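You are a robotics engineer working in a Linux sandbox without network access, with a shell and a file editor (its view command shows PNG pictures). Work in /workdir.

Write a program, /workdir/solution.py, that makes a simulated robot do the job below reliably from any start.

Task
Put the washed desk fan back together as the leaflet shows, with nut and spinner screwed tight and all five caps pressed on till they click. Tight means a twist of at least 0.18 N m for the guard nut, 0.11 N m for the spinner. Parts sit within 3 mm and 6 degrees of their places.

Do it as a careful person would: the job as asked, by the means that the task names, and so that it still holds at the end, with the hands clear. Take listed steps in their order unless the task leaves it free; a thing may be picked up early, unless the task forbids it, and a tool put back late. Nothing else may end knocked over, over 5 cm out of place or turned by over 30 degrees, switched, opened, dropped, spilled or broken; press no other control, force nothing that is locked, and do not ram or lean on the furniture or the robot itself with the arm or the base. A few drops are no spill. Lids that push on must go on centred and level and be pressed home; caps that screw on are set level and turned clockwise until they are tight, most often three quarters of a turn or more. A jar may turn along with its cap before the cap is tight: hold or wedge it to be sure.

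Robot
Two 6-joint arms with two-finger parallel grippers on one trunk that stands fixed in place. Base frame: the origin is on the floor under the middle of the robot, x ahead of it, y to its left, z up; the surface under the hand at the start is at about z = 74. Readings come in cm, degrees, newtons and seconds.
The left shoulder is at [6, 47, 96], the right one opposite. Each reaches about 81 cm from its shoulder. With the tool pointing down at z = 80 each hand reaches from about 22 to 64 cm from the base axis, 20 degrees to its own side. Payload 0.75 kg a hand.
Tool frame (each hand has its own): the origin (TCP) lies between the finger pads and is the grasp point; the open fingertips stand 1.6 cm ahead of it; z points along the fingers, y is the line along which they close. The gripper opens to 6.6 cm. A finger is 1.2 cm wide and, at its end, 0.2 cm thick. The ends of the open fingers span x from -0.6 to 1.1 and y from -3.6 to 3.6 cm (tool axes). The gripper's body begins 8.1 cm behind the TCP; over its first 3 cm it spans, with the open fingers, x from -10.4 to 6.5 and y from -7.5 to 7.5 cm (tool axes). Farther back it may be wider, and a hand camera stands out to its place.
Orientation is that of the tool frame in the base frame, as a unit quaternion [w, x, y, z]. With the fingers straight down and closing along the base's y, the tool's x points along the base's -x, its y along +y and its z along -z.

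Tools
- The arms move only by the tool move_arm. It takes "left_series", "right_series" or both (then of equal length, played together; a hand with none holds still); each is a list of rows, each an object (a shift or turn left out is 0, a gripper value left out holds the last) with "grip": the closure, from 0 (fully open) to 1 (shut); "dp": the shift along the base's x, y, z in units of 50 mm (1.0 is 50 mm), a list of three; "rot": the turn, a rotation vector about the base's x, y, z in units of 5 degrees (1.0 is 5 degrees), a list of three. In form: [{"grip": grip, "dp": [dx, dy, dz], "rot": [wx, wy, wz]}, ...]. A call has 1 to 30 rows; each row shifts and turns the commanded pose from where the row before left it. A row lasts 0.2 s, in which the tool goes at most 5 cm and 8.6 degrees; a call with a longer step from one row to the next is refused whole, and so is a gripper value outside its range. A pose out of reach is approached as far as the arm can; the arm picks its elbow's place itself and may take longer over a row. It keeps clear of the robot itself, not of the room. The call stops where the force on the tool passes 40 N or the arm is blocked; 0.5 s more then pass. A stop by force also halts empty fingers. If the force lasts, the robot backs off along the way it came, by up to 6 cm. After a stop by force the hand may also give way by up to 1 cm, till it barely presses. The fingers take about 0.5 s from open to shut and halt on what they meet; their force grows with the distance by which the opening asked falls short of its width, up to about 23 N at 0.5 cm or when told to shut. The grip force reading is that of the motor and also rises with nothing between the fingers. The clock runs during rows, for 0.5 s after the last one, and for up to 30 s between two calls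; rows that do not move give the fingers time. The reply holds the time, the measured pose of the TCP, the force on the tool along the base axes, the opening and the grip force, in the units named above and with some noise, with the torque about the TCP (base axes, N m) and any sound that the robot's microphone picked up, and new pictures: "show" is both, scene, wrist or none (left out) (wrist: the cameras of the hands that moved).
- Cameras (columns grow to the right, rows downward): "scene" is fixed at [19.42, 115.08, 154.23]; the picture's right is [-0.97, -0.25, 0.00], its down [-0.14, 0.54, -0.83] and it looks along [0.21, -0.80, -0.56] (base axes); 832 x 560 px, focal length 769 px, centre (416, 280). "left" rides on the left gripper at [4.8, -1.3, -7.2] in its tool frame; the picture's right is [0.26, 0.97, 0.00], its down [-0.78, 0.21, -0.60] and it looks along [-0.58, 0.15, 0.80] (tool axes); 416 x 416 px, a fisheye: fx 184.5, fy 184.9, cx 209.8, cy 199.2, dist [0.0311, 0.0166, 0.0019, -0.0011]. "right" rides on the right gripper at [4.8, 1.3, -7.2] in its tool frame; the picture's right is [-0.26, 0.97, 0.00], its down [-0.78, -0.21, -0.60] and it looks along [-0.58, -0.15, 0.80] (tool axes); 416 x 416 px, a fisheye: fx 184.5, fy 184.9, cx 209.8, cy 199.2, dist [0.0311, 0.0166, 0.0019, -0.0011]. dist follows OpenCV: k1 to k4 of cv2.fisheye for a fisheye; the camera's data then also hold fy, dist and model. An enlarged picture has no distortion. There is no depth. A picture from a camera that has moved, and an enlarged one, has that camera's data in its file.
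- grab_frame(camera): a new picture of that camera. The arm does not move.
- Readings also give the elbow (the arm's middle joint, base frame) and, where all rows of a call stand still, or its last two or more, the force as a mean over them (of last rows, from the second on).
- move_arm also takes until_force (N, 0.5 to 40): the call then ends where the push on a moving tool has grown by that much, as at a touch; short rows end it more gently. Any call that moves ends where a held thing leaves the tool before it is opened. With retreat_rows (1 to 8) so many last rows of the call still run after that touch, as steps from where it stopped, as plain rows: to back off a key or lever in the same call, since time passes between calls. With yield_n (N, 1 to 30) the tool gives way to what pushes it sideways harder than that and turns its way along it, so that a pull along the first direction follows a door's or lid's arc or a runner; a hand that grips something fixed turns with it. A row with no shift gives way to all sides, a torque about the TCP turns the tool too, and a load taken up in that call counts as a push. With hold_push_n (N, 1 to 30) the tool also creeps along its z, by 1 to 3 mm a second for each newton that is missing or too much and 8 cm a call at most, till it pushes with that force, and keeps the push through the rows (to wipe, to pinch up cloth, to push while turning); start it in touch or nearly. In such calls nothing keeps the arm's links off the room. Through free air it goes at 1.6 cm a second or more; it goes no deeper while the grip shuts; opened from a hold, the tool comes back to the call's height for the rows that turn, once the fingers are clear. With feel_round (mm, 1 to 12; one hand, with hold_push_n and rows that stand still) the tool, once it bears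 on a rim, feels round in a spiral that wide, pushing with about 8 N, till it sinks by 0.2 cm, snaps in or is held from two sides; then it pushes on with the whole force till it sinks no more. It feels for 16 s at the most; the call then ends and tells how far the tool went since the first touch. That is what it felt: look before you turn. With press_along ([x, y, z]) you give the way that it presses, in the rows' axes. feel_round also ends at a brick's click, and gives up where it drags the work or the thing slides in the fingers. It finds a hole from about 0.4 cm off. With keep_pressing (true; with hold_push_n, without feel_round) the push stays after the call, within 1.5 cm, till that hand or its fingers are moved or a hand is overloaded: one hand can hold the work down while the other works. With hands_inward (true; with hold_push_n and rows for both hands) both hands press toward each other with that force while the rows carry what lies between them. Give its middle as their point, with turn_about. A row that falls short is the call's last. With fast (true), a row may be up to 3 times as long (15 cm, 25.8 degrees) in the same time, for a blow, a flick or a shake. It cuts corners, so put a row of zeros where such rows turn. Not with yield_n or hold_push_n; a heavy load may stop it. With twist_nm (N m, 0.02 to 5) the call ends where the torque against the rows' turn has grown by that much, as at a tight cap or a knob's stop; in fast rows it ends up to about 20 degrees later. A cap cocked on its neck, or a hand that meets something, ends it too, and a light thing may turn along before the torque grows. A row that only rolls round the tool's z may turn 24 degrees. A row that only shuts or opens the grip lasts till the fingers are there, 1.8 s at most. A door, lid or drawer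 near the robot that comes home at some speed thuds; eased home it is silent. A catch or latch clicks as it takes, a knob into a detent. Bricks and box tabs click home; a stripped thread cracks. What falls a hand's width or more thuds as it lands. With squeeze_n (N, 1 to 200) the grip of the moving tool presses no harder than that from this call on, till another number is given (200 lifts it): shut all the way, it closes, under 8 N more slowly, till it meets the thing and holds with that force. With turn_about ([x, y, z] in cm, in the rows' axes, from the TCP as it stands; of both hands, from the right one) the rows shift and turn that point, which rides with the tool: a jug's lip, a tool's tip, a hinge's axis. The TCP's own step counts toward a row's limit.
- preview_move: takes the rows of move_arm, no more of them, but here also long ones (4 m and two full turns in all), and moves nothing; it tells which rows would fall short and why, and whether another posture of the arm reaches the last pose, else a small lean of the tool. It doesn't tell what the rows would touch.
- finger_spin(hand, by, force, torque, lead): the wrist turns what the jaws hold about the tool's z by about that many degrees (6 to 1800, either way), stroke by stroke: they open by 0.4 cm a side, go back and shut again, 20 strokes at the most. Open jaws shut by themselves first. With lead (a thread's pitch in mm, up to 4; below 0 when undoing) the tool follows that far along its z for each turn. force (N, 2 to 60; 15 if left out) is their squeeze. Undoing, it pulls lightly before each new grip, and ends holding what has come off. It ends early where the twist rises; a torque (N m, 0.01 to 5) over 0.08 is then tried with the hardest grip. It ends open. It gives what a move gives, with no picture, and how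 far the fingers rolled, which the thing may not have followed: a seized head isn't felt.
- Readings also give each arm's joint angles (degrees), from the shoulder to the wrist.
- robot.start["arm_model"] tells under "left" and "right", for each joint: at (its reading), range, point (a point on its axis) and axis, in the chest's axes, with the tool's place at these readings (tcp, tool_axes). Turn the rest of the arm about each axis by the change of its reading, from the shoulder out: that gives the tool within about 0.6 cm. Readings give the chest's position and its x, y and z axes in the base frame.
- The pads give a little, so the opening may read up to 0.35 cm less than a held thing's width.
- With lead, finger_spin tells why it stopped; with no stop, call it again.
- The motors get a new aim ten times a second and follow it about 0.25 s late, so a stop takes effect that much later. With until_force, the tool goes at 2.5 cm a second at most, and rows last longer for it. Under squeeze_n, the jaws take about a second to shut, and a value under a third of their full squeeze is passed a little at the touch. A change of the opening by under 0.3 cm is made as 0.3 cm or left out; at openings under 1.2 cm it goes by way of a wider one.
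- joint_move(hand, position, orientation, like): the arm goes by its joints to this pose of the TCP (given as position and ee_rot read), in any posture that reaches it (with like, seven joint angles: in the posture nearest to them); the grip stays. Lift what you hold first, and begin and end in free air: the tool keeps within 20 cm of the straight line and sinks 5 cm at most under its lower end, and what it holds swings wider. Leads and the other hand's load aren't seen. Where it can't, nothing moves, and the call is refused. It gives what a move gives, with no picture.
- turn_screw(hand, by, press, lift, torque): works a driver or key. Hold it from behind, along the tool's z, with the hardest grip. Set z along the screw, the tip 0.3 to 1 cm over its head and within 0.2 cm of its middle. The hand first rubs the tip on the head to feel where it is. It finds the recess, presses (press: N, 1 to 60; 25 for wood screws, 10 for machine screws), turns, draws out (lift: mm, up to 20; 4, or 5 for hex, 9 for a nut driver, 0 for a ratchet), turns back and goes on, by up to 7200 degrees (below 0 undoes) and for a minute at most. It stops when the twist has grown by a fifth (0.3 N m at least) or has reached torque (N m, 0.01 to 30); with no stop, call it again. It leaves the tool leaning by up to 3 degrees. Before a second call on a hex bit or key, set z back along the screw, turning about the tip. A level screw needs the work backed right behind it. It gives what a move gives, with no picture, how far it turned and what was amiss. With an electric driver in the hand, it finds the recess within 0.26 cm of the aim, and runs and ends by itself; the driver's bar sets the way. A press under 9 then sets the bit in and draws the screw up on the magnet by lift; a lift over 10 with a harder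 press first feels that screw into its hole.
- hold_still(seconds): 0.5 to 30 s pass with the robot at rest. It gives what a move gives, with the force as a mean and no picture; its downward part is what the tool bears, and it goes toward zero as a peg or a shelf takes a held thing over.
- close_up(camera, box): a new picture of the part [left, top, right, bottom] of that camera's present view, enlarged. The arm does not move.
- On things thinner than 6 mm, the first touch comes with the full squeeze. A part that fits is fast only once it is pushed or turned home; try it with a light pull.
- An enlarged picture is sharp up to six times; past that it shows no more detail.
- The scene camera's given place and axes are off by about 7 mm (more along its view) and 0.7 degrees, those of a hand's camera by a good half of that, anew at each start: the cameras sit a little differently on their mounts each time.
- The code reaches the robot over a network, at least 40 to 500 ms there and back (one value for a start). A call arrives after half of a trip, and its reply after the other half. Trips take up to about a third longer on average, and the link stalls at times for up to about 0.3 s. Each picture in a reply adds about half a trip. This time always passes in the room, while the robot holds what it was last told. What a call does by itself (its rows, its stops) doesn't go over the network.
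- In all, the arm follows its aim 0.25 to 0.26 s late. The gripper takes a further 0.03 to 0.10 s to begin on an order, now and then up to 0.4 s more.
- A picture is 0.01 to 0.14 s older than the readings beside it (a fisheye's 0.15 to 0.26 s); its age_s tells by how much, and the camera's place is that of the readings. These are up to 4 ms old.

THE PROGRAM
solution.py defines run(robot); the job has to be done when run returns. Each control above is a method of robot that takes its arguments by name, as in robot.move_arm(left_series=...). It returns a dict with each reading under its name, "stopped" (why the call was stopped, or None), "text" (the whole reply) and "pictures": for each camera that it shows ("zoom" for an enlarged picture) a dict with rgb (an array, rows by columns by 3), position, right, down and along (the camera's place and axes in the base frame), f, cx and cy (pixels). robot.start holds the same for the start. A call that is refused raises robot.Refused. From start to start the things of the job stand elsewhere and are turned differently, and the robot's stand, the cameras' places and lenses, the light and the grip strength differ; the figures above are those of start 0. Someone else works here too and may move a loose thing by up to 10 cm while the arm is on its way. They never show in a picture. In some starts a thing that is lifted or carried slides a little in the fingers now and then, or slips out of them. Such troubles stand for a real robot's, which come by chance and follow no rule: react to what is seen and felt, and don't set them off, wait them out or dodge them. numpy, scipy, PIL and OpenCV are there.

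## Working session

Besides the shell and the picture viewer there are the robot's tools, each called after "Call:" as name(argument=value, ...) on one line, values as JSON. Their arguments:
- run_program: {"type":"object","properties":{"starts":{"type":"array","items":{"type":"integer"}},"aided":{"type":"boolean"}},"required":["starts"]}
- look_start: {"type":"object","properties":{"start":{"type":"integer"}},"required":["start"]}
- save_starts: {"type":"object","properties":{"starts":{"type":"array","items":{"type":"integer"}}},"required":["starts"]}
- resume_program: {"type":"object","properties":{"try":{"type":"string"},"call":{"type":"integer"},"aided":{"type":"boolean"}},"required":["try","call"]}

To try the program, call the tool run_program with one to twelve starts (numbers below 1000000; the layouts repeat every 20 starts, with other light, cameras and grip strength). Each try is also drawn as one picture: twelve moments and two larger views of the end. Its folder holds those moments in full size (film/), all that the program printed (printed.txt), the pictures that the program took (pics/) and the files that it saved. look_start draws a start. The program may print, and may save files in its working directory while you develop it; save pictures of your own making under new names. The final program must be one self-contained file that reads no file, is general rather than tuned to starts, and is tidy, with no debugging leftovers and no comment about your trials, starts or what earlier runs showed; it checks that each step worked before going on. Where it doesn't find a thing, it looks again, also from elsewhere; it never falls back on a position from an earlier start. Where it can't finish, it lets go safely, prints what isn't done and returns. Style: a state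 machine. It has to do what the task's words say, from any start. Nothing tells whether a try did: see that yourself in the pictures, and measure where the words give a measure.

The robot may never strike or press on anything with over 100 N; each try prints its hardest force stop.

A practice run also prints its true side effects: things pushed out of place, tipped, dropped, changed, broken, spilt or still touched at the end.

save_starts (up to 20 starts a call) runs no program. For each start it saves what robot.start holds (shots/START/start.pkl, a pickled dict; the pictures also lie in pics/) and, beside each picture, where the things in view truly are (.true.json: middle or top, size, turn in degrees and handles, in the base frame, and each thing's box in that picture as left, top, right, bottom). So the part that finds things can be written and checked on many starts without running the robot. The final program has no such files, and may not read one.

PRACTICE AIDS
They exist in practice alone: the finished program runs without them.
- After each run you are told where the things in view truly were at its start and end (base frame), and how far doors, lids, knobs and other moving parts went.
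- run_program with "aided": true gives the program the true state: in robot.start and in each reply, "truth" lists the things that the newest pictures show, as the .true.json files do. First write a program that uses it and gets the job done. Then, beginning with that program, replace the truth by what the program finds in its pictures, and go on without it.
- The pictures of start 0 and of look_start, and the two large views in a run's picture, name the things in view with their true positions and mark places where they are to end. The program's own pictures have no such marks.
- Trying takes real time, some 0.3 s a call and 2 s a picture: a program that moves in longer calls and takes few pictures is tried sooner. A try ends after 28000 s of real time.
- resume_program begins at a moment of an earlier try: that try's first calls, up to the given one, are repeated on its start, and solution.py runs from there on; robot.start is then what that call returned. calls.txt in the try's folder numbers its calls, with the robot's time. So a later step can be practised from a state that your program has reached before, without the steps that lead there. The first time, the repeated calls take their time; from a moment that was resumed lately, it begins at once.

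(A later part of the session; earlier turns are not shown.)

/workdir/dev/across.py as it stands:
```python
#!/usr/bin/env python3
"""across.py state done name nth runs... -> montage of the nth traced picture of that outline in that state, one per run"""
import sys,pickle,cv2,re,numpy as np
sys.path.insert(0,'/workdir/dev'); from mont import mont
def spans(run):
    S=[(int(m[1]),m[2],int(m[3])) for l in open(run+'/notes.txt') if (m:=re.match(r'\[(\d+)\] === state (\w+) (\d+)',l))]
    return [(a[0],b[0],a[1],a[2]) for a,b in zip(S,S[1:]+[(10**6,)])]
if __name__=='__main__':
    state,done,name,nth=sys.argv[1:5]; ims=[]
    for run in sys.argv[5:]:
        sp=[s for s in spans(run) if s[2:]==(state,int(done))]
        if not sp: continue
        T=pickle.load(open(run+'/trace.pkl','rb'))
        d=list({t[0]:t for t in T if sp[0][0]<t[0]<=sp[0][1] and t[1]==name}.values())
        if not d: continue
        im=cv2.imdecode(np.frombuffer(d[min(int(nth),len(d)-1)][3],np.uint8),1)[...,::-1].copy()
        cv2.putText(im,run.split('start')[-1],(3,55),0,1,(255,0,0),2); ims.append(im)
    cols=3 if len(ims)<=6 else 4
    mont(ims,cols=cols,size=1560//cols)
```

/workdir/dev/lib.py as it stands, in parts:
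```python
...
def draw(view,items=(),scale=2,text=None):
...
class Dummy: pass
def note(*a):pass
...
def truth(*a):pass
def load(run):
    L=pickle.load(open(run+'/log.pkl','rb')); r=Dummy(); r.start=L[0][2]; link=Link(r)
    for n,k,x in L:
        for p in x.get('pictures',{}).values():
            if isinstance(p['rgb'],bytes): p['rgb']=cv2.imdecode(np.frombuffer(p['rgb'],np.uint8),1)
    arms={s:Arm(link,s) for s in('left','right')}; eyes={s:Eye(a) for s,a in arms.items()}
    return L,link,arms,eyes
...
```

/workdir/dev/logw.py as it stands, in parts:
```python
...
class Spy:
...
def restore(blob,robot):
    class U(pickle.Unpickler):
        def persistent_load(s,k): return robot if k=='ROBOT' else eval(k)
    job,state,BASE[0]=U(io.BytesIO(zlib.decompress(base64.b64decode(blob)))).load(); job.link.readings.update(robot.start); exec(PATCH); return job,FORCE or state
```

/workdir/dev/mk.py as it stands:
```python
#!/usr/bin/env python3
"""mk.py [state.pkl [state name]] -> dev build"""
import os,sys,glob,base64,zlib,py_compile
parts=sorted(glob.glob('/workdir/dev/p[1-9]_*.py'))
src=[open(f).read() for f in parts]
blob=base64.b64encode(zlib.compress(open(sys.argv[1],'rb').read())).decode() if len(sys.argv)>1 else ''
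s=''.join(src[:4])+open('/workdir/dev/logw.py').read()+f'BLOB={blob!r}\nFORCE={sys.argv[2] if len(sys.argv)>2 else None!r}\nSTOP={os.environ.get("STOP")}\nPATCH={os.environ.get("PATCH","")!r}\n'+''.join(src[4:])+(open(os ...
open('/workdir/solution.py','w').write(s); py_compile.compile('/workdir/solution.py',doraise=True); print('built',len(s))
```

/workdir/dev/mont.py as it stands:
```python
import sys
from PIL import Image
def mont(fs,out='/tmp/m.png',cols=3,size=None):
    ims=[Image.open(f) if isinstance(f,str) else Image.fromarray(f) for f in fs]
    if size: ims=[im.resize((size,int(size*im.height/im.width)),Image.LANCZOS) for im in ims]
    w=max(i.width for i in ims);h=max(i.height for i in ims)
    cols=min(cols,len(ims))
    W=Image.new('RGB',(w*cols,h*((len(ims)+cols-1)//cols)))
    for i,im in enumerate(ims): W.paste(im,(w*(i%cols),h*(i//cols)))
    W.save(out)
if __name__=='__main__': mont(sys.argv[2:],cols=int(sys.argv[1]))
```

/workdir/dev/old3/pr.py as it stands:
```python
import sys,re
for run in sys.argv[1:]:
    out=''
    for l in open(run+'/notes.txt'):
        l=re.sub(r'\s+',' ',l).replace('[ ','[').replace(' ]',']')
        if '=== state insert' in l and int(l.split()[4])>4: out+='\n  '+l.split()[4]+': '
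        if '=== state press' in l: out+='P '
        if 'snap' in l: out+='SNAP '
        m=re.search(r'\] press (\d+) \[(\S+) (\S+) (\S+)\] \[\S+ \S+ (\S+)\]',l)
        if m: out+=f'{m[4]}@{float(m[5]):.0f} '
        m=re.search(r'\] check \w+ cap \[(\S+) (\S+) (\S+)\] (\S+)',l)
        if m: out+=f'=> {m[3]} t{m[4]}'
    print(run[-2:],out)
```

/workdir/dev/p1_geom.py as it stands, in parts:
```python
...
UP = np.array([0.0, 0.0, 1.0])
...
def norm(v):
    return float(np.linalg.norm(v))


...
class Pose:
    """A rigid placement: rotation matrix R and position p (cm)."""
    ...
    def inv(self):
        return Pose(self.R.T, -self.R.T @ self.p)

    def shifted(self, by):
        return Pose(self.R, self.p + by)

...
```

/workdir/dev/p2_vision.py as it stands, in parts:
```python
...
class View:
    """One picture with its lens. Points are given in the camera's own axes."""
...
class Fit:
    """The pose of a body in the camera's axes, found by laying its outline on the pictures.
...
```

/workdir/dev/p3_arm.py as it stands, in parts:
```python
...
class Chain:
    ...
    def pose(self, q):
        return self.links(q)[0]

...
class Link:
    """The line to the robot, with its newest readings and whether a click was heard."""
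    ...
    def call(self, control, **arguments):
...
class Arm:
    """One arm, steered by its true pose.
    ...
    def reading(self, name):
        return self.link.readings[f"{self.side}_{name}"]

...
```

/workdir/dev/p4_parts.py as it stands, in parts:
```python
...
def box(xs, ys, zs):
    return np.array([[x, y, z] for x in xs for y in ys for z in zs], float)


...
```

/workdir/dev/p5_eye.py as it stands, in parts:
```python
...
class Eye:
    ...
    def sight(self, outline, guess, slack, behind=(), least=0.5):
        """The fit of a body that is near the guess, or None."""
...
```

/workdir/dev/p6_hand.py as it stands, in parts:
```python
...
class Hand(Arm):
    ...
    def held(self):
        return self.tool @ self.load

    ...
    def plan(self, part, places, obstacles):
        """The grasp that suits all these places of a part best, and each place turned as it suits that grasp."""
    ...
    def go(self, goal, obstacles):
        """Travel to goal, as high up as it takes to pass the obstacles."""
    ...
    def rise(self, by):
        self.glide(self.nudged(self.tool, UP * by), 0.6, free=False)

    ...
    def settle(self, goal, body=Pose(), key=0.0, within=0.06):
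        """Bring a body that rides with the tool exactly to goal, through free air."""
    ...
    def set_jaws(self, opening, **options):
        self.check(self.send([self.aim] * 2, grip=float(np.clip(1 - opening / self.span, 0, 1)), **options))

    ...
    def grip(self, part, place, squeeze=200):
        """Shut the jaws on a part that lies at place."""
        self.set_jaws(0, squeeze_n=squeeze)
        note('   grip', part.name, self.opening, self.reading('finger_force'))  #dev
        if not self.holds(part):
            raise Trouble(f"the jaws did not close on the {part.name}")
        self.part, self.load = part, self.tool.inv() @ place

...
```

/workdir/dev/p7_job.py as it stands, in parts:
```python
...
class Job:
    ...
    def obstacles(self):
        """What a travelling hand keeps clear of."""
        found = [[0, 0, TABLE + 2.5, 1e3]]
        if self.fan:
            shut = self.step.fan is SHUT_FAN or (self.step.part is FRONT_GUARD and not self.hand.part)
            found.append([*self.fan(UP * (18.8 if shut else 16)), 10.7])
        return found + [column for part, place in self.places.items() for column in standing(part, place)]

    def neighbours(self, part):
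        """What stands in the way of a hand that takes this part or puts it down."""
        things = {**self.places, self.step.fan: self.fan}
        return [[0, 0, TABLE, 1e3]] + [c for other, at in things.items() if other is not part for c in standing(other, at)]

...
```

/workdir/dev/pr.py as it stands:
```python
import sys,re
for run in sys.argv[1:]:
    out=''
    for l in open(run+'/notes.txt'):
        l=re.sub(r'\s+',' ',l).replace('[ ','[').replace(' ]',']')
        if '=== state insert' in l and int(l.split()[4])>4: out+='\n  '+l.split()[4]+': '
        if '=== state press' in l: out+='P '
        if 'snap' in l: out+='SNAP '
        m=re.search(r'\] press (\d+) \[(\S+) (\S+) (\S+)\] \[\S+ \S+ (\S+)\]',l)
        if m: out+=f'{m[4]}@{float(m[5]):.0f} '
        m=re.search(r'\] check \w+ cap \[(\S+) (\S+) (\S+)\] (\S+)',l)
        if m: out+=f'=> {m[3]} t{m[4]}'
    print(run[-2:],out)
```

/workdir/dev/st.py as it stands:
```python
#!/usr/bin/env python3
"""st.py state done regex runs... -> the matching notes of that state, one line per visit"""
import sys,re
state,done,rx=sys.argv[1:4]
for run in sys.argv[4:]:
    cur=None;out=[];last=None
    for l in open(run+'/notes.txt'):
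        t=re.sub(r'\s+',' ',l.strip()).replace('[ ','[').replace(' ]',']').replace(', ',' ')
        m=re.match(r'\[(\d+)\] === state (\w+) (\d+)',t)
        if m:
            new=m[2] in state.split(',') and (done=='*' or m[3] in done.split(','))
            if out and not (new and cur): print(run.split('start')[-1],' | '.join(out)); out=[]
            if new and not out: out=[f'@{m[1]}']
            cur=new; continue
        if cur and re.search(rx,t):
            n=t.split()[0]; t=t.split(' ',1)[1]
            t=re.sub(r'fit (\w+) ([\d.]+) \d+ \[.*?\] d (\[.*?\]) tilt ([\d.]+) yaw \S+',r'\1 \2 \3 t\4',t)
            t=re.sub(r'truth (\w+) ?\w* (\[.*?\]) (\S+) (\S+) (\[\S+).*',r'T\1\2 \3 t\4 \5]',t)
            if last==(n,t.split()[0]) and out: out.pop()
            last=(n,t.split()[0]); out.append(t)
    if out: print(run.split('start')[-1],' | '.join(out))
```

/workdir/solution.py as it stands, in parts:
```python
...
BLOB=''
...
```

View /tmp/m.png

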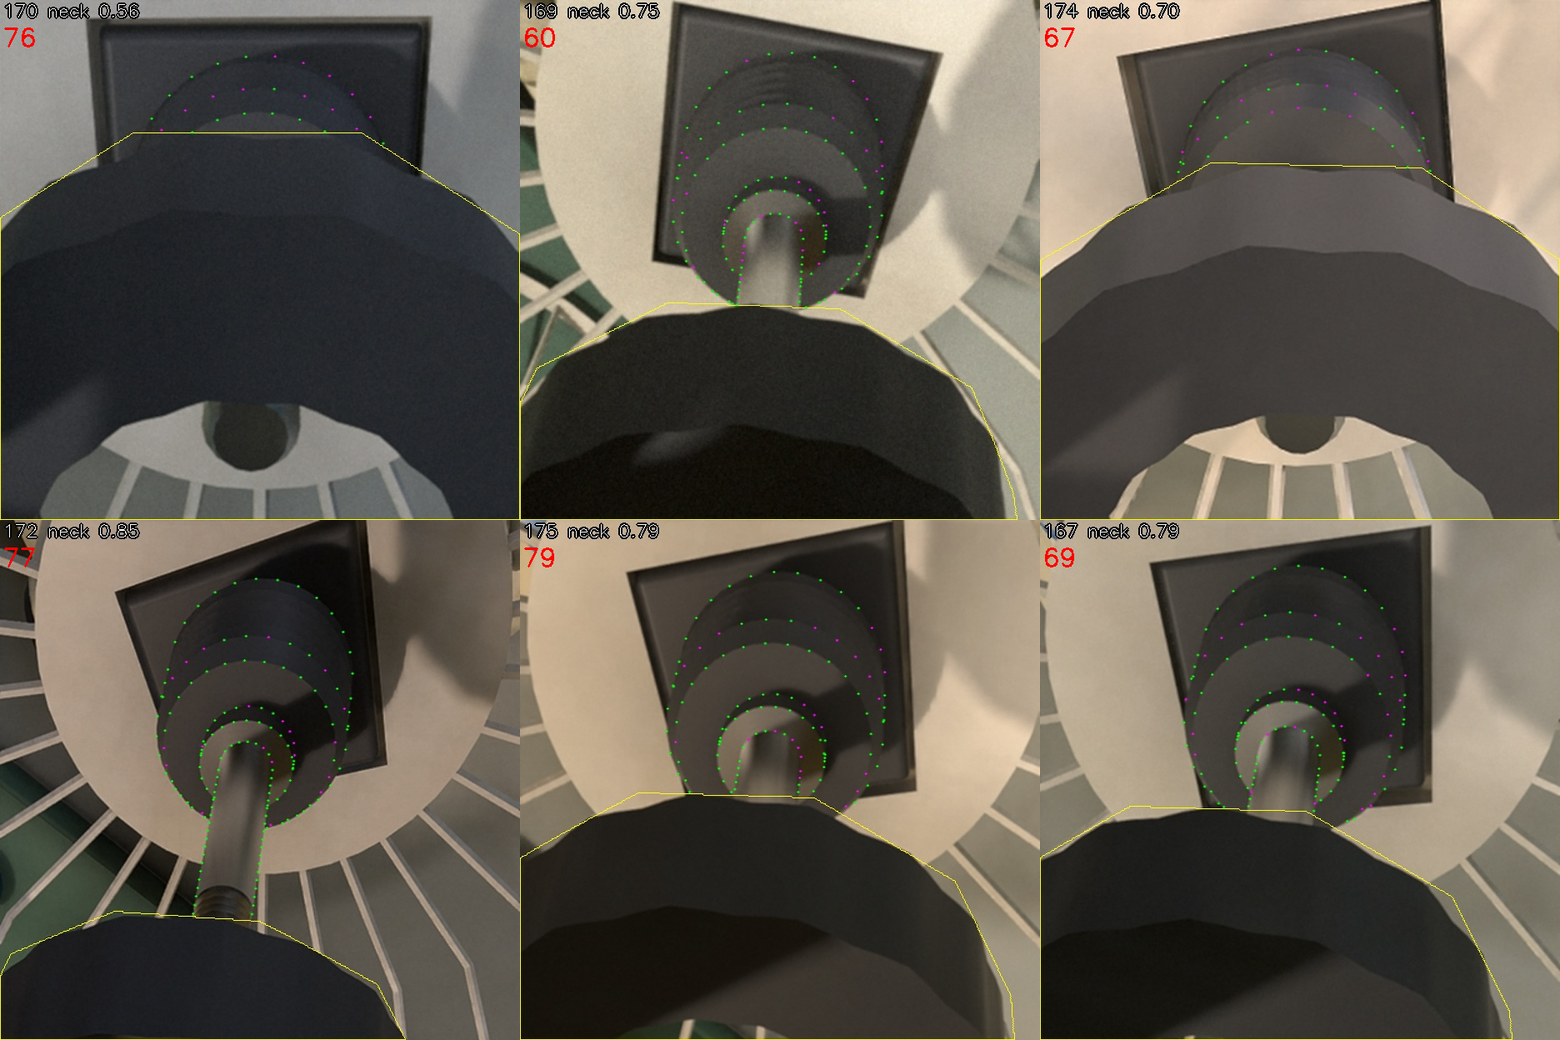

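```bash
cd /workdir && python3 dev/brief.py runs/024_start70 0 400 | grep -v "^[0-9]* g " | cut -c1-230 | awk 'NR<=42 || /=== state (find|take) 2/ || $1>=381' | head -70; grep -h calib runs/024_start*/notes.txt | awk 'NR%4==0' | cut -c1-260
```

```text
0 === state survey 0 t 0.0
8 fit front_guard 0.9 1586 [51.34 -21.02 74.37] d [-0. -0. 0.] tilt 0.84 yaw -4.02 *
12 fit front_guard 0.79 1594 [51.39 -21.05 74.53] d [-0. -0. 0.] tilt 1.28 yaw -4.13 *
17 fit front_guard 0.83 1598 [51.35 -21.27 74.26] d [-0. 0. -0.] tilt 0.89 yaw -4.09 *
21 fit front_guard 0.87 1586 [51.33 -21.02 74.44] d [0. -0. -0.] tilt 0.98 yaw -4.17 *
21 calib [0. 0. 0. 0. 0. 0. 0. 0. 0.] [-0.01 0.17 -0.45 -0.69 0.02 -1.04 0.19 0.24 -0.01] res [0.7 0.8 1. 1.1]
26 fit motor 0.78 488 [44.16 6.79 73.97] d [0. 0. -0.] tilt 0.16 yaw 83.31 *
30 fit motor 0.81 882 [44.1 6.7 74.06] d [0. 0. -0.] tilt 0.07 yaw 84.51 *
34 fit motor 0.78 880 [44.07 6.7 74.03] d [-0. -0. -0.] tilt 0.16 yaw -5.63 *
38 fit motor 0.8 888 [44.06 6.73 74.01] d [-0. 0. -0.] tilt 0.14 yaw 84.33 *
38 calib [0. 0. 0. 0. 0. 0. 0. 0. 0.] [-0.04 0.18 -0.57 -0.68 0.08 -1.17 0.18 0.26 -0.02] res [0.7 0.9 1. 1.1 2.5 1.2 0.8 0.8]
44 fit rear_guard 0.93 1598 [51.33 29.18 74.79] d [0. 0. -0.] tilt 1.45 yaw 6.21 *
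48 fit rear_guard 0.85 1537 [51.12 29.44 74.58] d [-0. -0. 0.] tilt 2.44 yaw 6.98 *
53 fit rear_guard 0.87 1573 [52.38 29.55 75.25] d [0. -0. -0.] tilt 2.02 yaw 7.21 *
57 fit rear_guard 0.9 1561 [51.92 29.05 74.96] d [0. 0. -0.] tilt 1.52 yaw 6.55 *
57 calib [-0.03 0.24 -0.17 -1.96 0.76 -2.6 0.55 -0.24 0.03] [-0.04 0.18 -0.57 -0.68 0.08 -1.17 0.18 0.26 -0.02] res [0.7 0.9 1. 1.1 2.5 1.2 0.8 0.8 1.5 7. 2.3 0.8]
62 fit motor 0.79 872 [43.92 7.87 74.29] d [0. 0. -0.] tilt 0.16 yaw 175.89 *
66 fit motor 0.83 862 [44.01 7.84 74.33] d [-0. 0. -0.] tilt 0.2 yaw -4.02 *
70 fit motor 0.72 878 [43.88 7.93 74.22] d [-0. 0. 0.] tilt 0.18 yaw 85.94 *
74 fit motor 0.8 876 [43.81 7.91 74.3] d [0. -0. 0.] tilt 0.28 yaw 85.88 *
74 calib [0.83 0.54 -0.53 -2.02 0.9 -2.58 0.68 -0.33 0.03] [0.74 -0. -0.52 -0.68 0.15 -1.15 0.18 0.31 -0.02] res [0.7 1. 1.1 1.2 2.3 1.3 0.8 0.8 1. 5. 3.3 0.8 1. 2.7 1.6 2.2] | FAN [43.7 7.0] -95.0 0 | T rear guard [51.9 29.4 76.9
74 === state bring_fan 0 t 203.3
77 plan fan lean 26.0 strain [0.6 0.53] stretch [46.68 50.17] [array([-10. 36. 21.]) array([7. 40. -16.])]
82 fit motor 0.8 800 [43.27 7.29 74.17] d [-0.06 0.05 -0.09] tilt 0.16 yaw -95.17
83 settle [0.08 0.02 0.09 0.33] 0.21
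84 grip fan 2.78 33.4
86 carry [37.7 -1.27 74.15] [38.5 -1.25 74.17] [-9.6 12.7 -6.7] 2.78 | FAN [38.0 -1.7] -125.0 0
92 fit motor 0.82 799 [37.58 -1.43 74.14] d [-0.15 -0. 0.02] tilt 0.2 yaw -124.84 | FAN [38.0 -1.8] -125.0 0
92 === state find 0 t 247.7
98 fit rear_guard 0.9 1590 [51.66 29.58 74.77] d [-0. 0. 0.] tilt 0.12 yaw 2.74 *
98 === state take 0 t 256.3
98 plan rear guard lean 0.0 strain [0.01 1.91] stretch [49.43 50.79] [array([-0. 58. -6.]) array([0. 71. 93.])]
103 fit rear_guard 0.89 902 [51.64 29.54 74.74] d [-0.02 -0.04 -0.03] tilt 0.15 yaw 92.69
104 settle [-0.03 -0.11 -0.01 -0.09] 0.28
105 settle [-0.08 -0.04 0.03 0.] 0.35
106 settle [-0.07 -0.04 0.04 0.01] 0.31
107 grip rear guard 0.47 32.9
111 fit rear_guard 0.94 580 [51.84 29.62 77.45] d [0.31 0.02 -0.04] tilt 0.17 yaw 94.24
111 === state carry 0 t 279.8
112 aside [4.4 2.57 0.] 0.95
118 fit rear_guard 0.72 582 [42.03 1.21 91.17] d [0. 0.03 -0.06] tilt 0.8 yaw 145.62
120 fit motor 0.72 787 [37.59 -1.64 74.24] d [-0.01 -0.19 0.1] tilt 0.53 yaw -124.59
381 fit outline 0.84 969 [36.8 -1.61 74.25] d [0. 0. -0.] tilt 0.11 yaw 74.99 * | FAN [37.1 -1.7] 162.0 0
381 === state proceed 1 t 742.3
381 === state find 2 t 742.3
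387 fit rotor 0.94 192 [34.41 35.34 74.86] d [-0. -0.04 0.4] tilt 0.11 yaw 0.0 *
387 === state take 2 t 758.6
387 plan rotor lean 22.0 strain [4.5 0.94] stretch [29.72 51.59] [array([-38. 37. 121.]) array([0. 50. -0.])]
392 fit rotor 0.82 194 [34.27 35.04 74.75] d [-0.14 -0.31 -0.11] tilt 0.35 yaw 52.73
393 settle [0.06 0.01 0.09 0.32] 0.18
394 grip rotor 0.0 26.2
394 Trouble the jaws did not close on the rotor
395 FAN [37.1 -1.7] 162.0 0 | T fan rotor [35.5 34.3 75.8] -63.0 0 [74.4 77.2]
395 === state recover 2 t 775.3
398 === state inspect 2 t 780.2
[74] calib [ 0.86  0.09  0.02 -2.54  0.15 -1.95 -0.07  0.06  0.02] [ 2.46  0.48 -0.21 -6.15 -1.37 -0.36  0.43  0.1  -0.01] res [1.2 1.2 1.2 0.6 1.3 1.3 1.2 0.8 1.5 1.2 0.8 1.2 1.3 0.8 1.9 1.1]
[74] calib [ 0.43  0.19 -0.49 -2.01  1.02  3.36  0.01 -0.08 -0.03] [ 0.67  0.27 -0.11 -0.97 -1.21 -2.82  0.34  0.02 -0.03] res [0.9 1.5 1.8 1.  1.9 1.8 1.6 1.6 1.  1.1 1.  1.2 2.1 1.7 1.8 1.2]
[74] calib [ 1.12 -0.08  0.14 -1.93  0.54  0.08  0.01  0.02 -0.  ] [-1.03 -0.21 -0.25  2.14  3.47 -2.04 -0.35  0.09 -0.02] res [1.2 1.3 1.8 1.3 2.4 0.5 1.2 1.1 0.9 0.7 0.6 0.9 0.9 1.6 1.5 0.9]
[74] calib [ 0.1  -0.01  0.02  0.87 -1.12  1.85 -0.01 -0.12 -0.02] [-0.11 -0.2   0.19 -0.7   0.27  2.42  0.04  0.27  0.03] res [1.2 0.9 1.3 1.4 0.5 0.6 1.  1.6 0.9 0.8 0.9 0.7 1.7 1.4 2.2 1.1]
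[74] calib [-0.29 -0.22  0.21  2.46 -0.33 -2.57  0.1   0.14  0.03] [-0.41  0.    0.33 -1.23  2.4   0.02  0.03 -0.17  0.  ] res [0.6 0.6 0.6 0.7 1.1 1.  0.9 1.1 1.1 0.6 1.  0.9 1.4 1.  0.6 1.2]
[74] calib [ 0.83  0.54 -0.53 -2.02  0.9  -2.58  0.68 -0.33  0.03] [ 0.74 -0.   -0.52 -0.68  0.15 -1.15  0.18  0.31 -0.02] res [0.7 1.  1.1 1.2 2.3 1.3 0.8 0.8 1.  5.  3.3 0.8 1.  2.7 1.6 2.2]
[74] calib [-0.89 -0.46  0.05  1.24  1.16  4.45  0.54 -0.15 -0.04] [-0.67 -0.2  -0.11  3.06 -0.73 -2.2   0.03  0.24 -0.03] res [1.7 0.6 2.  1.9 1.9 0.9 1.4 2.4 1.3 2.1 2.1 2.  2.9 4.9 1.9 2. ]
[74] calib [-0.83 -0.13  0.23  2.28  0.29  2.12  0.11  0.27 -0.03] [ 0.61  0.04 -0.19 -1.69  0.77 -0.22 -0.1   0.03 -0.  ] res [1.  1.9 1.2 0.7 2.4 1.1 0.8 1.5 0.4 0.9 1.  0.9 1.5 1.5 1.2 1. ]
[74] calib [-1.67 -0.05  0.24  3.21  0.34 -0.54 -0.32 -0.53  0.01] [-0.14 -0.1  -0.1   0.92 -1.04  1.05 -0.2   0.25  0.01] res [0.7 1.4 1.1 0.5 1.  1.3 0.4 2.1 0.7 1.  1.  0.4 2.1 0.8 2.2 1.3]
[73] calib [ 0.66  0.1  -0.06 -2.39  0.45  1.44 -0.03  0.48 -0.02] [ 0.5   0.12 -0.25 -0.76 -0.34 -0.75  0.11  0.49 -0.01] res [1.1 0.7 0.5 0.8 0.9 0.8 0.7 0.6 1.1 1.2 0.9 1.2 0.8 1.9 1.7 0.6]
[74] calib [-1.04 -0.38 -0.01  4.21 -0.65 -1.11  0.15  0.23  0.02] [-0.27  0.15 -0.01 -1.6   1.93 -1.7   0.23  0.19 -0.02] res [2.2 0.7 0.6 0.9 1.6 1.7 1.7 1.1 1.  1.5 1.1 1.7 1.1 1.1 1.1 1.2]
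[74] calib [-0.8  -0.25  0.44  2.24 -1.26 -1.18 -0.07 -0.5   0.02] [ 0.33  0.25 -0.26 -1.47 -0.48 -1.79 -0.26 -0.08 -0.02] res [1.3 0.5 0.8 0.7 0.6 0.9 0.7 0.7 0.8 1.  1.2 0.6 1.5 1.7 0.6 1.2]
```

```bash
cd /workdir && cat > /tmp/t3.py <<'E'
exec(open('/workdir/dev/lib.py').read())
ims=[]
for run in sorted(glob.glob('/workdir/runs/02[34]_*')):
    r=Dummy(); r.start=pickle.load(open(run+'/log.pkl','rb'))[0][2]; link=Link(r); out=[]
    pickle.dump(r.start,open(run+'/start.pkl','wb'))
    for s in('left','right'):
        a=Arm(link,s); v=View(link.readings['pictures'][s])
        f=Fit([v],partial(fingers_outline,a.opening),a.mount.inv(),[.4]*3+[.3]*3)
        out.append(f'{s} {f.share:.2f} {f.pose.inv().p-a.mount.p} {f.doubt[:3]}')
        if f.share<.8 or run[-2:]=='70': ims.append(draw(v,[(partial(fingers_outline,a.opening),f.pose)],2,run[-2:]+s))
    print(run[-2:],' | '.join(out))
mont(ims[:6],cols=3,size=520)
E
python3 /tmp/t3.py
```

```text
20 left 0.97 [-0.05 -0.24 -0.07] [0.01 0.01 0.03] | right 1.00 [-0.24  0.66  0.21] [0.01 0.01 0.03]
21 left 1.00 [0.2  0.18 0.02] [0.01 0.01 0.03] | right 1.00 [-0.09 -0.32  0.12] [0.01 0.01 0.03]
23 left 0.99 [ 0.37 -0.19 -0.01] [0.01 0.01 0.03] | right 1.00 [ 0.34  0.06 -0.47] [0.01 0.01 0.04]
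26 left 0.97 [-0.21  0.09  0.03] [0.01 0.01 0.03] | right 1.00 [-0.25  0.12  0.1 ] [0.01 0.01 0.03]
27 left 1.00 [-0.05  0.   -0.21] [0.01 0.01 0.03] | right 0.96 [-0.06  0.48 -0.23] [0.01 0.01 0.04]
33 left 1.00 [-0.02 -0.15  0.48] [0.01 0.01 0.03] | right 1.00 [-0.51 -0.42  0.5 ] [0.01 0.01 0.03]
34 left 0.94 [ 0.04  0.28 -0.06] [0.01 0.01 0.03] | right 0.98 [-0.76 -0.36  0.12] [0.01 0.01 0.03]
39 left 0.97 [ 0.45  0.09 -0.52] [0.02 0.01 0.04] | right 0.97 [-0.14 -0.5   0.44] [0.01 0.01 0.03]
42 left 1.00 [-0.2   0.26  0.14] [0.01 0.01 0.03] | right 1.00 [ 0.08 -0.02 -0.11] [0.01 0.01 0.03]
51 left 1.00 [-0.15 -0.1   0.42] [0.01 0.01 0.03] | right 1.00 [-0.13 -0.05 -0.43] [0.01 0.01 0.03]
56 left 1.00 [-0.02  0.18  0.04] [0.01 0.01 0.03] | right 1.00 [ 0.46  0.28 -0.03] [0.01 0.01 0.03]
57 left 1.00 [-0.93  0.51 -0.61] [0.01 0.01 0.03] | right 0.97 [ 0.42  0.5  -0.23] [0.01 0.01 0.04]
60 left 0.96 [-0.44 -0.25  0.35] [0.01 0.01 0.03] | right 1.00 [ 0.   -0.24  0.55] [0.01 0.01 0.03]
64 left 1.00 [-0.09 -0.24 -0.27] [0.01 0.01 0.03] | right 1.00 [0.08 0.01 0.41] [0.01 0.01 0.03]
67 left 0.99 [ 0.21 -0.28 -0.7 ] [0.01 0.01 0.04] | right 1.00 [-0.   -0.73  0.07] [0.01 0.01 0.03]
68 left 0.98 [ 0.11 -0.37 -0.43] [0.01 0.01 0.04] | right 1.00 [ 0.47 -0.38 -0.44] [0.01 0.01 0.04]
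69 left 1.00 [-0.23  0.58  0.19] [0.01 0.01 0.03] | right 0.99 [-0.06 -0.53  0.71] [0.01 0.01 0.03]
70 left 0.76 [-0.46  0.33  0.66] [0.02 0.02 0.04] | right 1.00 [0.06 0.05 0.38] [0.01 0.01 0.03]
72 left 0.89 [ 0.4  -0.02 -0.3 ] [0.02 0.01 0.04] | right 1.00 [0.01 0.27 0.32] [0.01 0.01 0.03]
74 left 1.00 [ 0.06 -0.1  -0.09] [0.01 0.01 0.03] | right 0.99 [ 0.4   0.49 -0.04] [0.01 0.01 0.04]
75 left 1.00 [-0.05 -0.05 -0.04] [0.01 0.01 0.03] | right 0.97 [-0.49  0.38 -0.06] [0.01 0.01 0.03]
76 left 1.00 [-0.28  0.22 -0.1 ] [0.01 0.01 0.03] | right 1.00 [0.19 0.07 0.36] [0.01 0.01 0.03]
77 left 0.99 [-0.3  -0.03  0.26] [0.01 0.01 0.03] | right 0.97 [ 0.01 -0.13 -0.36] [0.01 0.01 0.04]
79 left 0.92 [-0.14  0.34  0.27] [0.01 0.01 0.03] | right 1.00 [-0.15 -0.27  0.4 ] [0.01 0.01 0.03]
```

View /tmp/m.png

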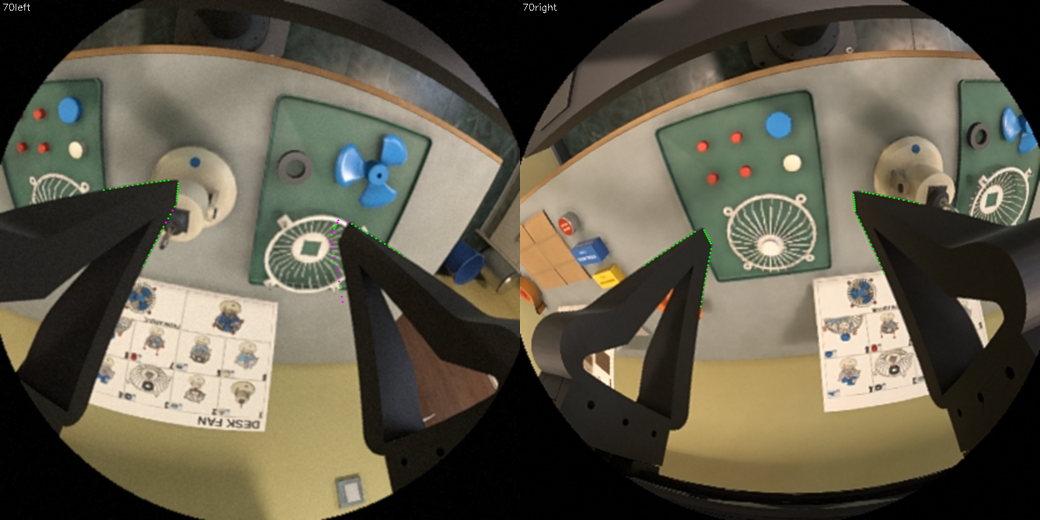

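```bash
cd /workdir && cat > /tmp/t3.py <<'E'
exec(open('/workdir/dev/lib.py').read())
ims=[];R=[]
for f_ in sorted(glob.glob('/workdir/runs/02[34]_*/start.pkl'))+sorted(glob.glob('/workdir/shots/*/start.pkl')):
    r=Dummy(); r.start=pickle.load(open(f_,'rb')); link=Link(r); out=[]
    for s in('left','right'):
        a=Arm(link,s); v=View(link.readings['pictures'][s]); o=partial(fingers_outline,a.opening)
        f=Fit([v],o,a.mount.inv(),[.4]*3+[.3]*3)
        t=time.process_time()
        F=[Fit([v],o,a.mount.shifted(d).inv(),[.3]*3+[.3]*3) for d in box(*[(-.5,.5)]*3)]
        g=max(F,key=lambda x:x.share); n=sum(norm(x.pose.p-g.pose.p)<.1 for x in F)
        R.append((g.share,n,norm(g.pose.p-f.pose.p)))
        if g.share<.93 or n<4 or norm(g.pose.p-f.pose.p)>.06: print(f_[-14:-10],s,round(f.share,2),round(g.share,2),n,g.pose.inv().p-f.pose.inv().p)
R=np.array(R); print(len(R),R.min(0),np.median(R,0),time.process_time()-t)
E
python3 /tmp/t3.py
```

```text
rt39 right 0.97 0.97 3 [-0. -0.  0.]
rt57 left 1.0 1.0 2 [ 0.  0. -0.]
rt70 left 0.76 0.97 2 [-0.18 -0.13  0.51]
rt72 left 0.89 0.9 7 [-0.    0.    0.01]
rt79 left 0.92 0.92 7 [-0.    0.    0.01]
s/12 right 0.99 0.99 3 [-0. -0.  0.]
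88 [0.9 2.  0. ] [1.   7.   0.01] 0.18105538400000043
```

```bash
cd /workdir && grep -n -B12 "Trouble the left arm fell" runs/024_start60/notes.txt | cut -c1-200 | tail -14; python3 dev/st.py bring_fan 0 'carry|truth' runs/024_start60 | cut -c1-300; python3 dev/pr.py runs/024_start{60,64,67,68,69,72,74,75,77,79} | cut -c1-200
```

```text
374-[354]    truth fan motor [47.6, 5.4, 82.0] -123.0 0 [74.0, 90.0]
375-[354]    truth guard nut [47.6, 5.4, 85.0] 164.0 0 [84.3, 85.7]
376-[355] === state screw 1 t 682.8
377-[358]      fit nut 0.66 194 [47.48  5.59 84.35] d [-0.02  0.05 -0.03] tilt 0.06 yaw -45.52
378-[358]      fit nut 0.66 194 [47.48  5.59 84.35] d [-0.02  0.05 -0.03] tilt 0.06 yaw -45.52
379-[358]      fit nut 0.66 194 [47.48  5.59 84.35] d [ 0.  0. -0.] tilt 0.06 yaw -45.52
380-[359]    grip guard nut 4.92 32.4
381-[360]       twist 0 0.35 -0.03 0.2
382-[361]       twist 1 0.43 -0.06 0.5
383-[361] stroke 24 10.37 [-0.   0.  -0.1]
384-[361]    truth fan motor [47.8, 5.7, 82.0] 163.0 0 [74.0, 90.0]
385-[361]    truth guard nut [47.8, 5.7, 85.0] 79.0 0 [84.3, 85.7]
386:[362] Trouble the left arm fell short
60 @74 | carry [48.09 4.44 73.99] [48. 4.25 73.96] [-2.3 3.4 -3.6] 2.8 | Tfan[48.2 4.4 82.0] -129.0 t0 [74.0] | Tfan[48.0 4.2 82.0] -129.0 t0 [74.0]
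60 
  5: P 0.02@6 0.@6 SNAP -0.14@13 -0.15@18 => 0.06 t0.31
  6: => -0.01 t0.03
  6: P 0.07@2 0.04@7 SNAP -0.07@11 -0.07@15 => 0.06 t0.29
  7: => -0.02 t0.06
  7: P 0.04@1 SNAP -0.05@9 -0.06@13 -0.07@17 => 0.05 t0.22
  8: => -0.04 t0.1
  8: P 0.06@-0 SNAP -0.12@3 -0.13@9 -0.15@17 => 0.05 t0.11
  9: P 0.04@1 0.01@6 SNAP -0.12@12 -0.12@15 => 0.03 t0.01
64 
  5: P -0.01@5 -0.02@4 SNAP -0.15@12 -0.16@17 => -0.02 t0.3
  6: P 0.02@3 -0.11@8 -0.13@11 -0.13@13 -0.14@19 -0.16@24 -0.18@30 P -0.01@5 -0.06@5 SNAP -0.13@13 -0.13@15 => -0.06 t0.27
  7: => -0.03 t0.23
  7: P 0.03@1 -0.01@6 SNAP -0.11@12 -0.13@14 => 0.04 t0.22
  8: P 0.04@5 -0.03@8 SNAP -0.09@11 -0.11@15 => 0.08 t0.36
  9: P -0.01@3 SNAP -0.15@9 -0.16@14 -0.17@13 => -0.05 t0.26
67 
  5: P 0.01@4 SNAP -0.1@8 -0.13@12 -0.13@16 => 0.08 t0.33
  6: => -0.04 t0.2
  6: P 0.02@4 SNAP -0.09@6 -0.11@14 -0.12@15 => 0.01 t0.11
  7: => -0.02 t0.19
  7: P -0.02@4 -0.06@7 -0.11@10 SNAP -0.17@18 => 0.04 t0.41
  8: P 0.03@3 SNAP -0.08@6 -0.09@10 -0.11@16 => 0.01 t0.23
  9: P 0.@3 -0.04@7 SNAP -0.13@6 -0.13@15 => -0.01 t0.3
68 
  5: P 0.1@3 0.08@8 SNAP -0.03@11 -0.04@16 => -0.02 t0.2
  6: P 0.15@-0 0.1@6 SNAP -0.02@8 -0.03@13 => 0.03 t0.16
  7: => 0. t0.05
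  7: P 0.04@1 0.03@6 -0.01@10 SNAP -0.09@12 => 0.05 t0.07
  8: P 0.04@4 -0.01@4 SNAP -0.08@12 -0.09@15 => 0.03 t0.1
  9: P 0.06@-3 0.02@8 SNAP -0.09@12 -0.1@16 => -0. t0.02
69 
  5: P -0.04@2 -0.12@8 -0.14@11 -0.16@16 -0.18@18 -0.16@23 -0.18@24 P 0.01@2 SNAP -0.12@4 -0.14@8 -0.16@13 => 0.03 t0.15
  6: P -0.01@3 -0.03@8 SNAP -0.15@11 -0.16@19 => 0.03 t0.11
  7: P 0.02@-1 -0.03@8 -0.08@10 SNAP -0.18@14 => 0.03 t0.09
  8: P -0.@5 SNAP -0.14@10 -0.15@12 -0.15@12 => 0.04 t0.14
  9: P -0.07@-0 -0.1@4 SNAP -0.21@12 -0.22@18 => -0. t0.11
72 
  5: SNAP P 0.05@1 0.04@4 0.03@12 0.03@11 => 0.12 t0.55
  6: P 0.06@-1 0.05@4 -0.@8 -0.05@14 SNAP -0.07@18 => -0.03 t0.36
  7: P 0.1@4 SNAP -0.03@6 -0.03@11 -0.04@16 => 0. t0.17
  8: P 0.06@2 0.05@6 SNAP -0.05@9 -0.07@15 => -0. t0.49
  9: P 0.01@1 -0.02@4 SNAP -0.12@11 -0.12@15 => -0.06 t0.36
74 
  5: P -0.@1 -0.02@4 SNAP -0.15@11 -0.16@17 => 0.03 t0.28
  6: => -0.02 t0.31
  6: P -0.01@0 -0.09@6 -0.13@10 SNAP -0.14@14 => 0.05 t0.17
  7: => 0.01 t0.21
  7: P 0.01@-1 -0.@6 -0.08@6 SNAP -0.15@11 => 0.04 t0.09
  8: P -0.02@3 -0.09@5 SNAP -0.13@13 -0.13@12 => 0. t0.31
  9: P -0.03@3 -0.06@7 SNAP -0.16@8 -0.17@15 => -0.01 t0.26
75 
  5: P 0.01@2 -0.@9 SNAP -0.1@5 -0.11@18 => 0.03 t0.23
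  6: P 0.01@0 -0.01@2 SNAP -0.11@6 -0.12@15 => 0.01 t0.25
  7: P 0.02@2 0.02@6 SNAP -0.09@7 -0.1@14 => 0.05 t0.17
  8: P -0.01@8 -0.05@5 SNAP -0.12@11 -0.13@15 => 0.03 t0.24
  9: P -0.02@0 -0.06@7 SNAP -0.15@13 -0.15@18 => 0. t0.18
77 
  5: P 0.01@1 -0.02@4 SNAP -0.13@8 -0.14@15 => 0.01 t0.43
  6: P -0.01@-0 SNAP -0.16@7 -0.17@14 -0.17@17 => 0.05 t0.3
  7: P -0.04@2 -0.06@8 SNAP -0.15@6 -0.16@16 => 0.09 t0.35
  8: P 0.04@0 -0.02@1 SNAP -0.15@8 -0.17@16 => 0.04 t0.46
  9: SNAP P -0.05@3 -0.07@5 -0.08@11 -0.09@12 => 0.08 t0.3
79 
  5: P 0.05@3 SNAP -0.07@4 -0.09@13 -0.09@14 => 0.04 t0.17
  6: P 0.02@4 0.@10 SNAP -0.06@8 -0.11@17 => 0.03 t0.26
  7: P 0.03@1 0.02@6 -0.03@8 SNAP -0.1@14 => -0.03 t0.42
  8: P 0.04@2 SNAP -0.1@5 -0.11@13 -0.12@15 => 0.03 t0.21
  9: P 0.02@1 0.01@4 SNAP -0.14@12 -0.15@14 => -0.04 t0.07
```

```bash
cd /workdir && grep -h '   ! ' runs/024*/notes.txt | sed -E 's/^\[[0-9]+\] +//; s/row [0-9]+/row N/' | sort | uniq -c | sort -rn | cut -c1-220; ls runs/024_start77/state_*finish* runs/024_start72/state_*proceed*; grep "state" runs/024_start72/notes.txt | grep " 5 t"; cat > /tmp/exp_pull.py <<'E'

def run(robot):
    job, state = restore(BLOB, Spy(robot))
    try:
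        step = job.step; part = step.part; hand = job.hand
        seat = job.fan @ Pose(p=step.pin + UP * step.seat)
        grasp, place = hand.plan(part, [seat], job.neighbours(part))
        hand.set_jaws(part.width + 1.5)
        hand.go((place @ grasp).shifted(UP * 2.5), job.obstacles())
        fit = hand.eye.sight(part.outline, place, [0.15, 0.15, 0.15, 0.2, 0.2, 0])
        hand.settle(fit.upright @ grasp); hand.grip(part, fit.upright)
        for i in range(4):
            hand.rise(0.3); job.link.call('grab_frame', camera='scene')
            note('pull', hand.held.p - fit.upright.p, hand.reading('force'), hand.opening); truth(part, 'fan motor', 'front guard')
    except Exception:
        traceback.print_exc()
    print(open('notes.txt').read()[-2500:])
E
cd dev && EXP=/tmp/exp_pull.py ./mk.py $(ls ../runs/024_start77/state_*finish*)
```

```text
     50 ! move_arm None ['heard: snap']
      1 ! move_arm stopped in row N (right hand): the held thing left the tool; the commanded pose is now the measured one ['heard: thud']
      1 ! move_arm stopped in row N (left hand): the held thing left the tool; the commanded pose is now the measured one []
runs/024_start72/state_139_proceed.pkl
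runs/024_start72/state_315_proceed.pkl
runs/024_start72/state_357_proceed.pkl
runs/024_start72/state_544_proceed.pkl
runs/024_start72/state_596_proceed.pkl
runs/024_start72/state_648_proceed.pkl
runs/024_start72/state_711_proceed.pkl
runs/024_start72/state_768_proceed.pkl
runs/024_start72/state_817_proceed.pkl
runs/024_start72/state_872_proceed.pkl
runs/024_start77/state_855_finish.pkl
[596] === state find 5 t 1203.4
[602] === state take 5 t 1212.1
[611] === state carry 5 t 1229.3
[619] === state insert 5 t 1240.2
[634] === state press 5 t 1262.6
[646] === state check 5 t 1280.4
[648] === state proceed 5 t 1281.6
built 91505
```

View /workdir/runs/024_start60/place.png

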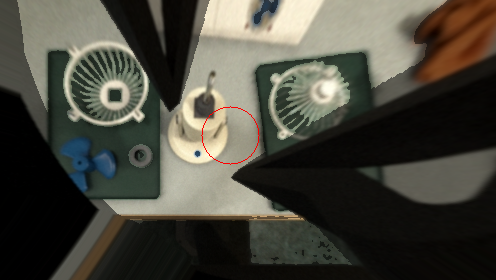

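Call:
resume_program(try="024_start77", call=855, aided=true)

```text
start 77: the program ran to its end; ended at 1678 s after 17 calls; force stops 0; side effects: fan cover is still touched; picture: runs/025_start77/film.png
truly, at the start (base frame, cm): fan motor middle [44.7, -10.0, 82.0], turned -112.0 degrees; rear guard middle [50.8, 14.7, 76.9], turned -90.0 degrees; fan rotor middle [33.8, 20.4, 75.8], turned -90.0 degrees; front guard middle [50.7, -34.3, 76.7], turned -94.0 degrees; guard nut middle [35.9, 8.1, 75.1], turned -90.0 degrees; spinner middle [37.2, -26.9, 75.2], turned -94.0 degrees; centre cap middle [30.7, -27.5, 75.1], turned -94.0 degrees; locking cap middle [36.7, -34.9, 75.1], turned -94.0 degrees; locking cap middle [36.3, -40.9, 75.1], turned -94.0 degrees; locking cap middle [30.7, -34.5, 75.1], turned -94.0 degrees; locking cap middle [30.3, -40.5, 75.1], turned -94.0 degrees; rotor tray middle [43.3, 17.2, 74.7], turned -90.0 degrees; guard tray middle [43.1, -35.8, 74.7], turned -94.0 degrees
truly, at the end (base frame, cm): fan motor middle [30.4, -10.0, 82.0], turned -170.0 degrees; rear guard middle [30.5, -9.9, 86.5], turned -170.0 degrees; fan rotor middle [30.0, -9.5, 87.5], turned 138.0 degrees; front guard middle [30.4, -9.9, 90.0], turned -80.0 degrees; guard nut middle [30.4, -9.9, 85.1], turned -87.0 degrees; spinner middle [30.4, -9.9, 89.8], turned -87.0 degrees; centre cap middle [30.4, -9.9, 92.2], turned -46.0 degrees; locking cap middle [38.5, -15.6, 88.8], turned -101.0 degrees; locking cap middle [36.2, -1.9, 88.8], turned 10.0 degrees; locking cap middle [22.5, -4.2, 88.8], turned 53.0 degrees; locking cap middle [24.8, -17.9, 88.9], turned 26.0 degrees; guard tray middle [43.1, -35.8, 74.7], turned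 -94.0 degrees; rotor tray middle [43.3, 17.2, 74.7], turned -90.0 degrees
[855]    plan centre cap lean 6.0 strain [0.02] stretch [46.49] [array([-0., 66., -0.])]
[859]      fit centre_cap 0.8 196 [31.   -9.47 91.49] d [0.01 0.1  0.08] tilt 0.14 yaw 56.29
[860]       settle [0.01 0.07 0.03 0.26] 0.16
[861]       settle [0.06 0.05 0.03 0.18] 0.14
[862]       settle [ 0.04  0.05  0.04 -0.01] 0.14
[863]       settle [ 0.03  0.04  0.05 -0.  ] 0.14
[864]    grip centre cap 4.03 29.2
[866] pull [-0.1  -0.16  0.1 ] [3.0, 2.7, -4.7] 4.03
[866]    truth fan motor [31.0, -9.2, 82.0] -170.0 0 [74.0, 90.1]
[866]    truth front guard [30.9, -9.3, 90.0] -80.0 0 [87.6, 92.5]
[866]    truth centre cap [30.9, -9.3, 92.2] -46.0 0 [91.5, 92.9]
[868] pull [-0.31 -0.37  0.12] [-0.4, -1.4, -8.2] 4.03
[868]    truth fan motor [30.7, -9.4, 82.1] -170.0 0 [74.0, 90.1]
[868]    truth front guard [30.7, -9.5, 90.1] -80.0 0 [87.7, 92.4]
[868]    truth centre cap [30.7, -9.5, 92.2] -46.0 0 [91.5, 92.9]
[870] pull [-0.46 -0.6   0.1 ] [2.8, 5.9, -3.2] 4.03
[870]    truth fan motor [30.5, -9.8, 82.1] -170.0 0 [74.0, 90.1]
[870]    truth front guard [30.5, -9.7, 90.0] -80.0 0 [87.6, 92.5]
[870]    truth centre cap [30.5, -9.7, 92.2] -46.0 1 [91.5, 92.9]
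[872] pull [-0.62 -0.79  0.09] [4.1, 5.7, -1.8] 4.03
[872]    truth fan motor [30.4, -10.0, 82.0] -170.0 0 [74.0, 90.1]
[872]    truth front guard [30.4, -9.9, 90.0] -80.0 0 [87.6, 92.4]
[872]    truth centre cap [30.4, -9.9, 92.2] -46.0 0 [91.5, 92.9]
```

```bash
cd /workdir; for r in 024_start75 024_start79 023_start23 023_start27 023_start51 023_start56; do echo == $r; grep -B2 -A4 "Trouble.*left the tool" runs/$r/notes.txt | grep -v "Trouble\|fan motor\|state" | cut -c1-120 | tr -s ' ' | tr '\n' '|'; echo; done; python3 - <<'E'
import re,glob
# slides seen between successive in-hand measurements
for run in sorted(glob.glob('/workdir/runs/02[34]_*')):
    st='';held=False;o=[];lastn=None
    for l in open(run+'/notes.txt'):
        if '=== state' in l: st=l.split()[3]; first=True; held=st in('carry','insert')
        if 'grip' in l and st=='take': held=True
        if 'lower' in l: held=False
        m=re.match(r'\[(\d+)\] +fit (rear_guard|nut|rotor|spinner|front_guard|locking_cap|centre_cap) ([\d.]+) \d+ \[.*?\] d \[(.*?)\] tilt ([\d.]+)',l)
        if m and held and m[1]!=lastn:
            lastn=m[1]; d=[float(x) for x in m[4].split()]
            if max(map(abs,d))>.2 or float(m[5])>2.5: o.append(f'{m[1]} {st} {m[2]} {d} t{m[5]}')
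    print(run[-2:],' | '.join(o))
E
```

```text
== 024_start75
[111] aside [-4.63 -3.59 0. ] 0.92|[112] ! move_arm stopped in row 6 (left hand): the held thing left the tool; the commanded pose is now the measured o|[113] truth rear guard [49.3, 24.0, 76.9] -92.0 0 [74.4, 79.4]|
== 024_start79
[594] ! move_arm stopped in row 10 (right hand): the held thing left the tool; the commanded pose is now the measured|[595] truth front guard [51.6, -27.9, 76.7] -90.0 0 [74.4, 79.1]|
== 023_start23
[107] grip rear guard 0.47 23.0|[108] ! move_arm stopped in row 10 (left hand): the held thing left the tool; the commanded pose is now the measured |[109] truth rear guard [55.1, 29.8, 76.9] -101.0 0 [74.4, 79.4]|--|[412] grip rotor 3.46 23.0|[413] ! move_arm stopped in row 10 (left hand): the held thing left the tool; the commanded pose is now the measured |[414] truth fan rotor [39.8, 37.1, 75.8] -94.0 0 [74.4, 77.2]|
== 023_start27
[521] grip front guard 3.06 33.2|[522] ! move_arm stopped in row 8 (right hand): the held thing left the tool; the commanded pose is now the measured |[523] truth front guard [55.2, -14.2, 76.7] -94.0 0 [74.4, 79.1]|
== 023_start51
[750] grip front guard 3.07 32.9|[751] ! move_arm stopped in row 10 (right hand): the held thing left the tool; the commanded pose is now the measured|[752] truth front guard [62.3, -25.9, 76.7] -92.0 0 [74.4, 79.1]|
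== 023_start56
[559] grip front guard 3.06 33.2|[560] ! move_arm stopped in row 6 (right hand): the held thing left the tool; the commanded pose is now the measured |[561] truth front guard [59.7, -15.8, 76.7] -91.0 0 [74.4, 79.1]|
20 112 take rear_guard [-0.42, -0.07, -0.15] t1.4 | 162 take rear_guard [-0.42, -0.14, -0.1] t0.84 | 212 take rear_guard [-0.31, 0.02, -0.13] t0.82 | 263 take rear_guard [-0.36, -0.0, -0.06] t0.88
21 114 take rear_guard [-0.38, 0.01, -0.25] t2.04
23 136 take rear_guard [-0.42, 0.18, -0.41] t2.85 | 142 carry rear_guard [0.04, 0.1, -0.55] t1.95
26 114 take rear_guard [0.38, -0.04, -0.18] t1.42
27 370 take spinner [0.27, 0.15, 0.18] t1.3 | 628 carry locking_cap [-0.06, -0.08, -0.23] t0.96
33 109 take rear_guard [0.09, 0.46, -0.19] t1.13
34 116 carry rear_guard [0.05, 0.1, -0.58] t2.14
39 114 take rear_guard [-0.41, -0.03, -0.12] t0.94 | 544 carry front_guard [0.01, 0.0, -0.36] t0.07
42 117 take rear_guard [0.01, 0.44, -0.27] t1.76
51 114 take rear_guard [0.06, 0.42, -0.18] t1.82
56 113 take rear_guard [-0.15, -0.29, -0.21] t1.57
57 112 take rear_guard [0.03, 0.47, -0.21] t1.28
60 841 take locking_cap [-0.14, 0.1, 0.21] t3.04
64 114 take rear_guard [-0.21, 0.11, -0.24] t1.94
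67 
68 114 take rear_guard [-0.19, 0.18, -0.28] t2.06
69 113 take rear_guard [-0.03, 0.46, -0.24] t2.0
70 111 take rear_guard [0.31, 0.02, -0.04] t0.17
72 110 take rear_guard [-0.44, -0.07, -0.17] t1.26
74 
75 110 take rear_guard [-0.25, 0.09, -0.07] t0.82 | 391 take rotor [0.05, -0.09, -0.23] t1.52
76 119 carry rear_guard [0.03, 0.11, -0.57] t2.0
77 112 take rear_guard [0.08, 0.5, -0.19] t1.48
79 115 take rear_guard [-0.48, -0.1, -0.05] t0.8
```

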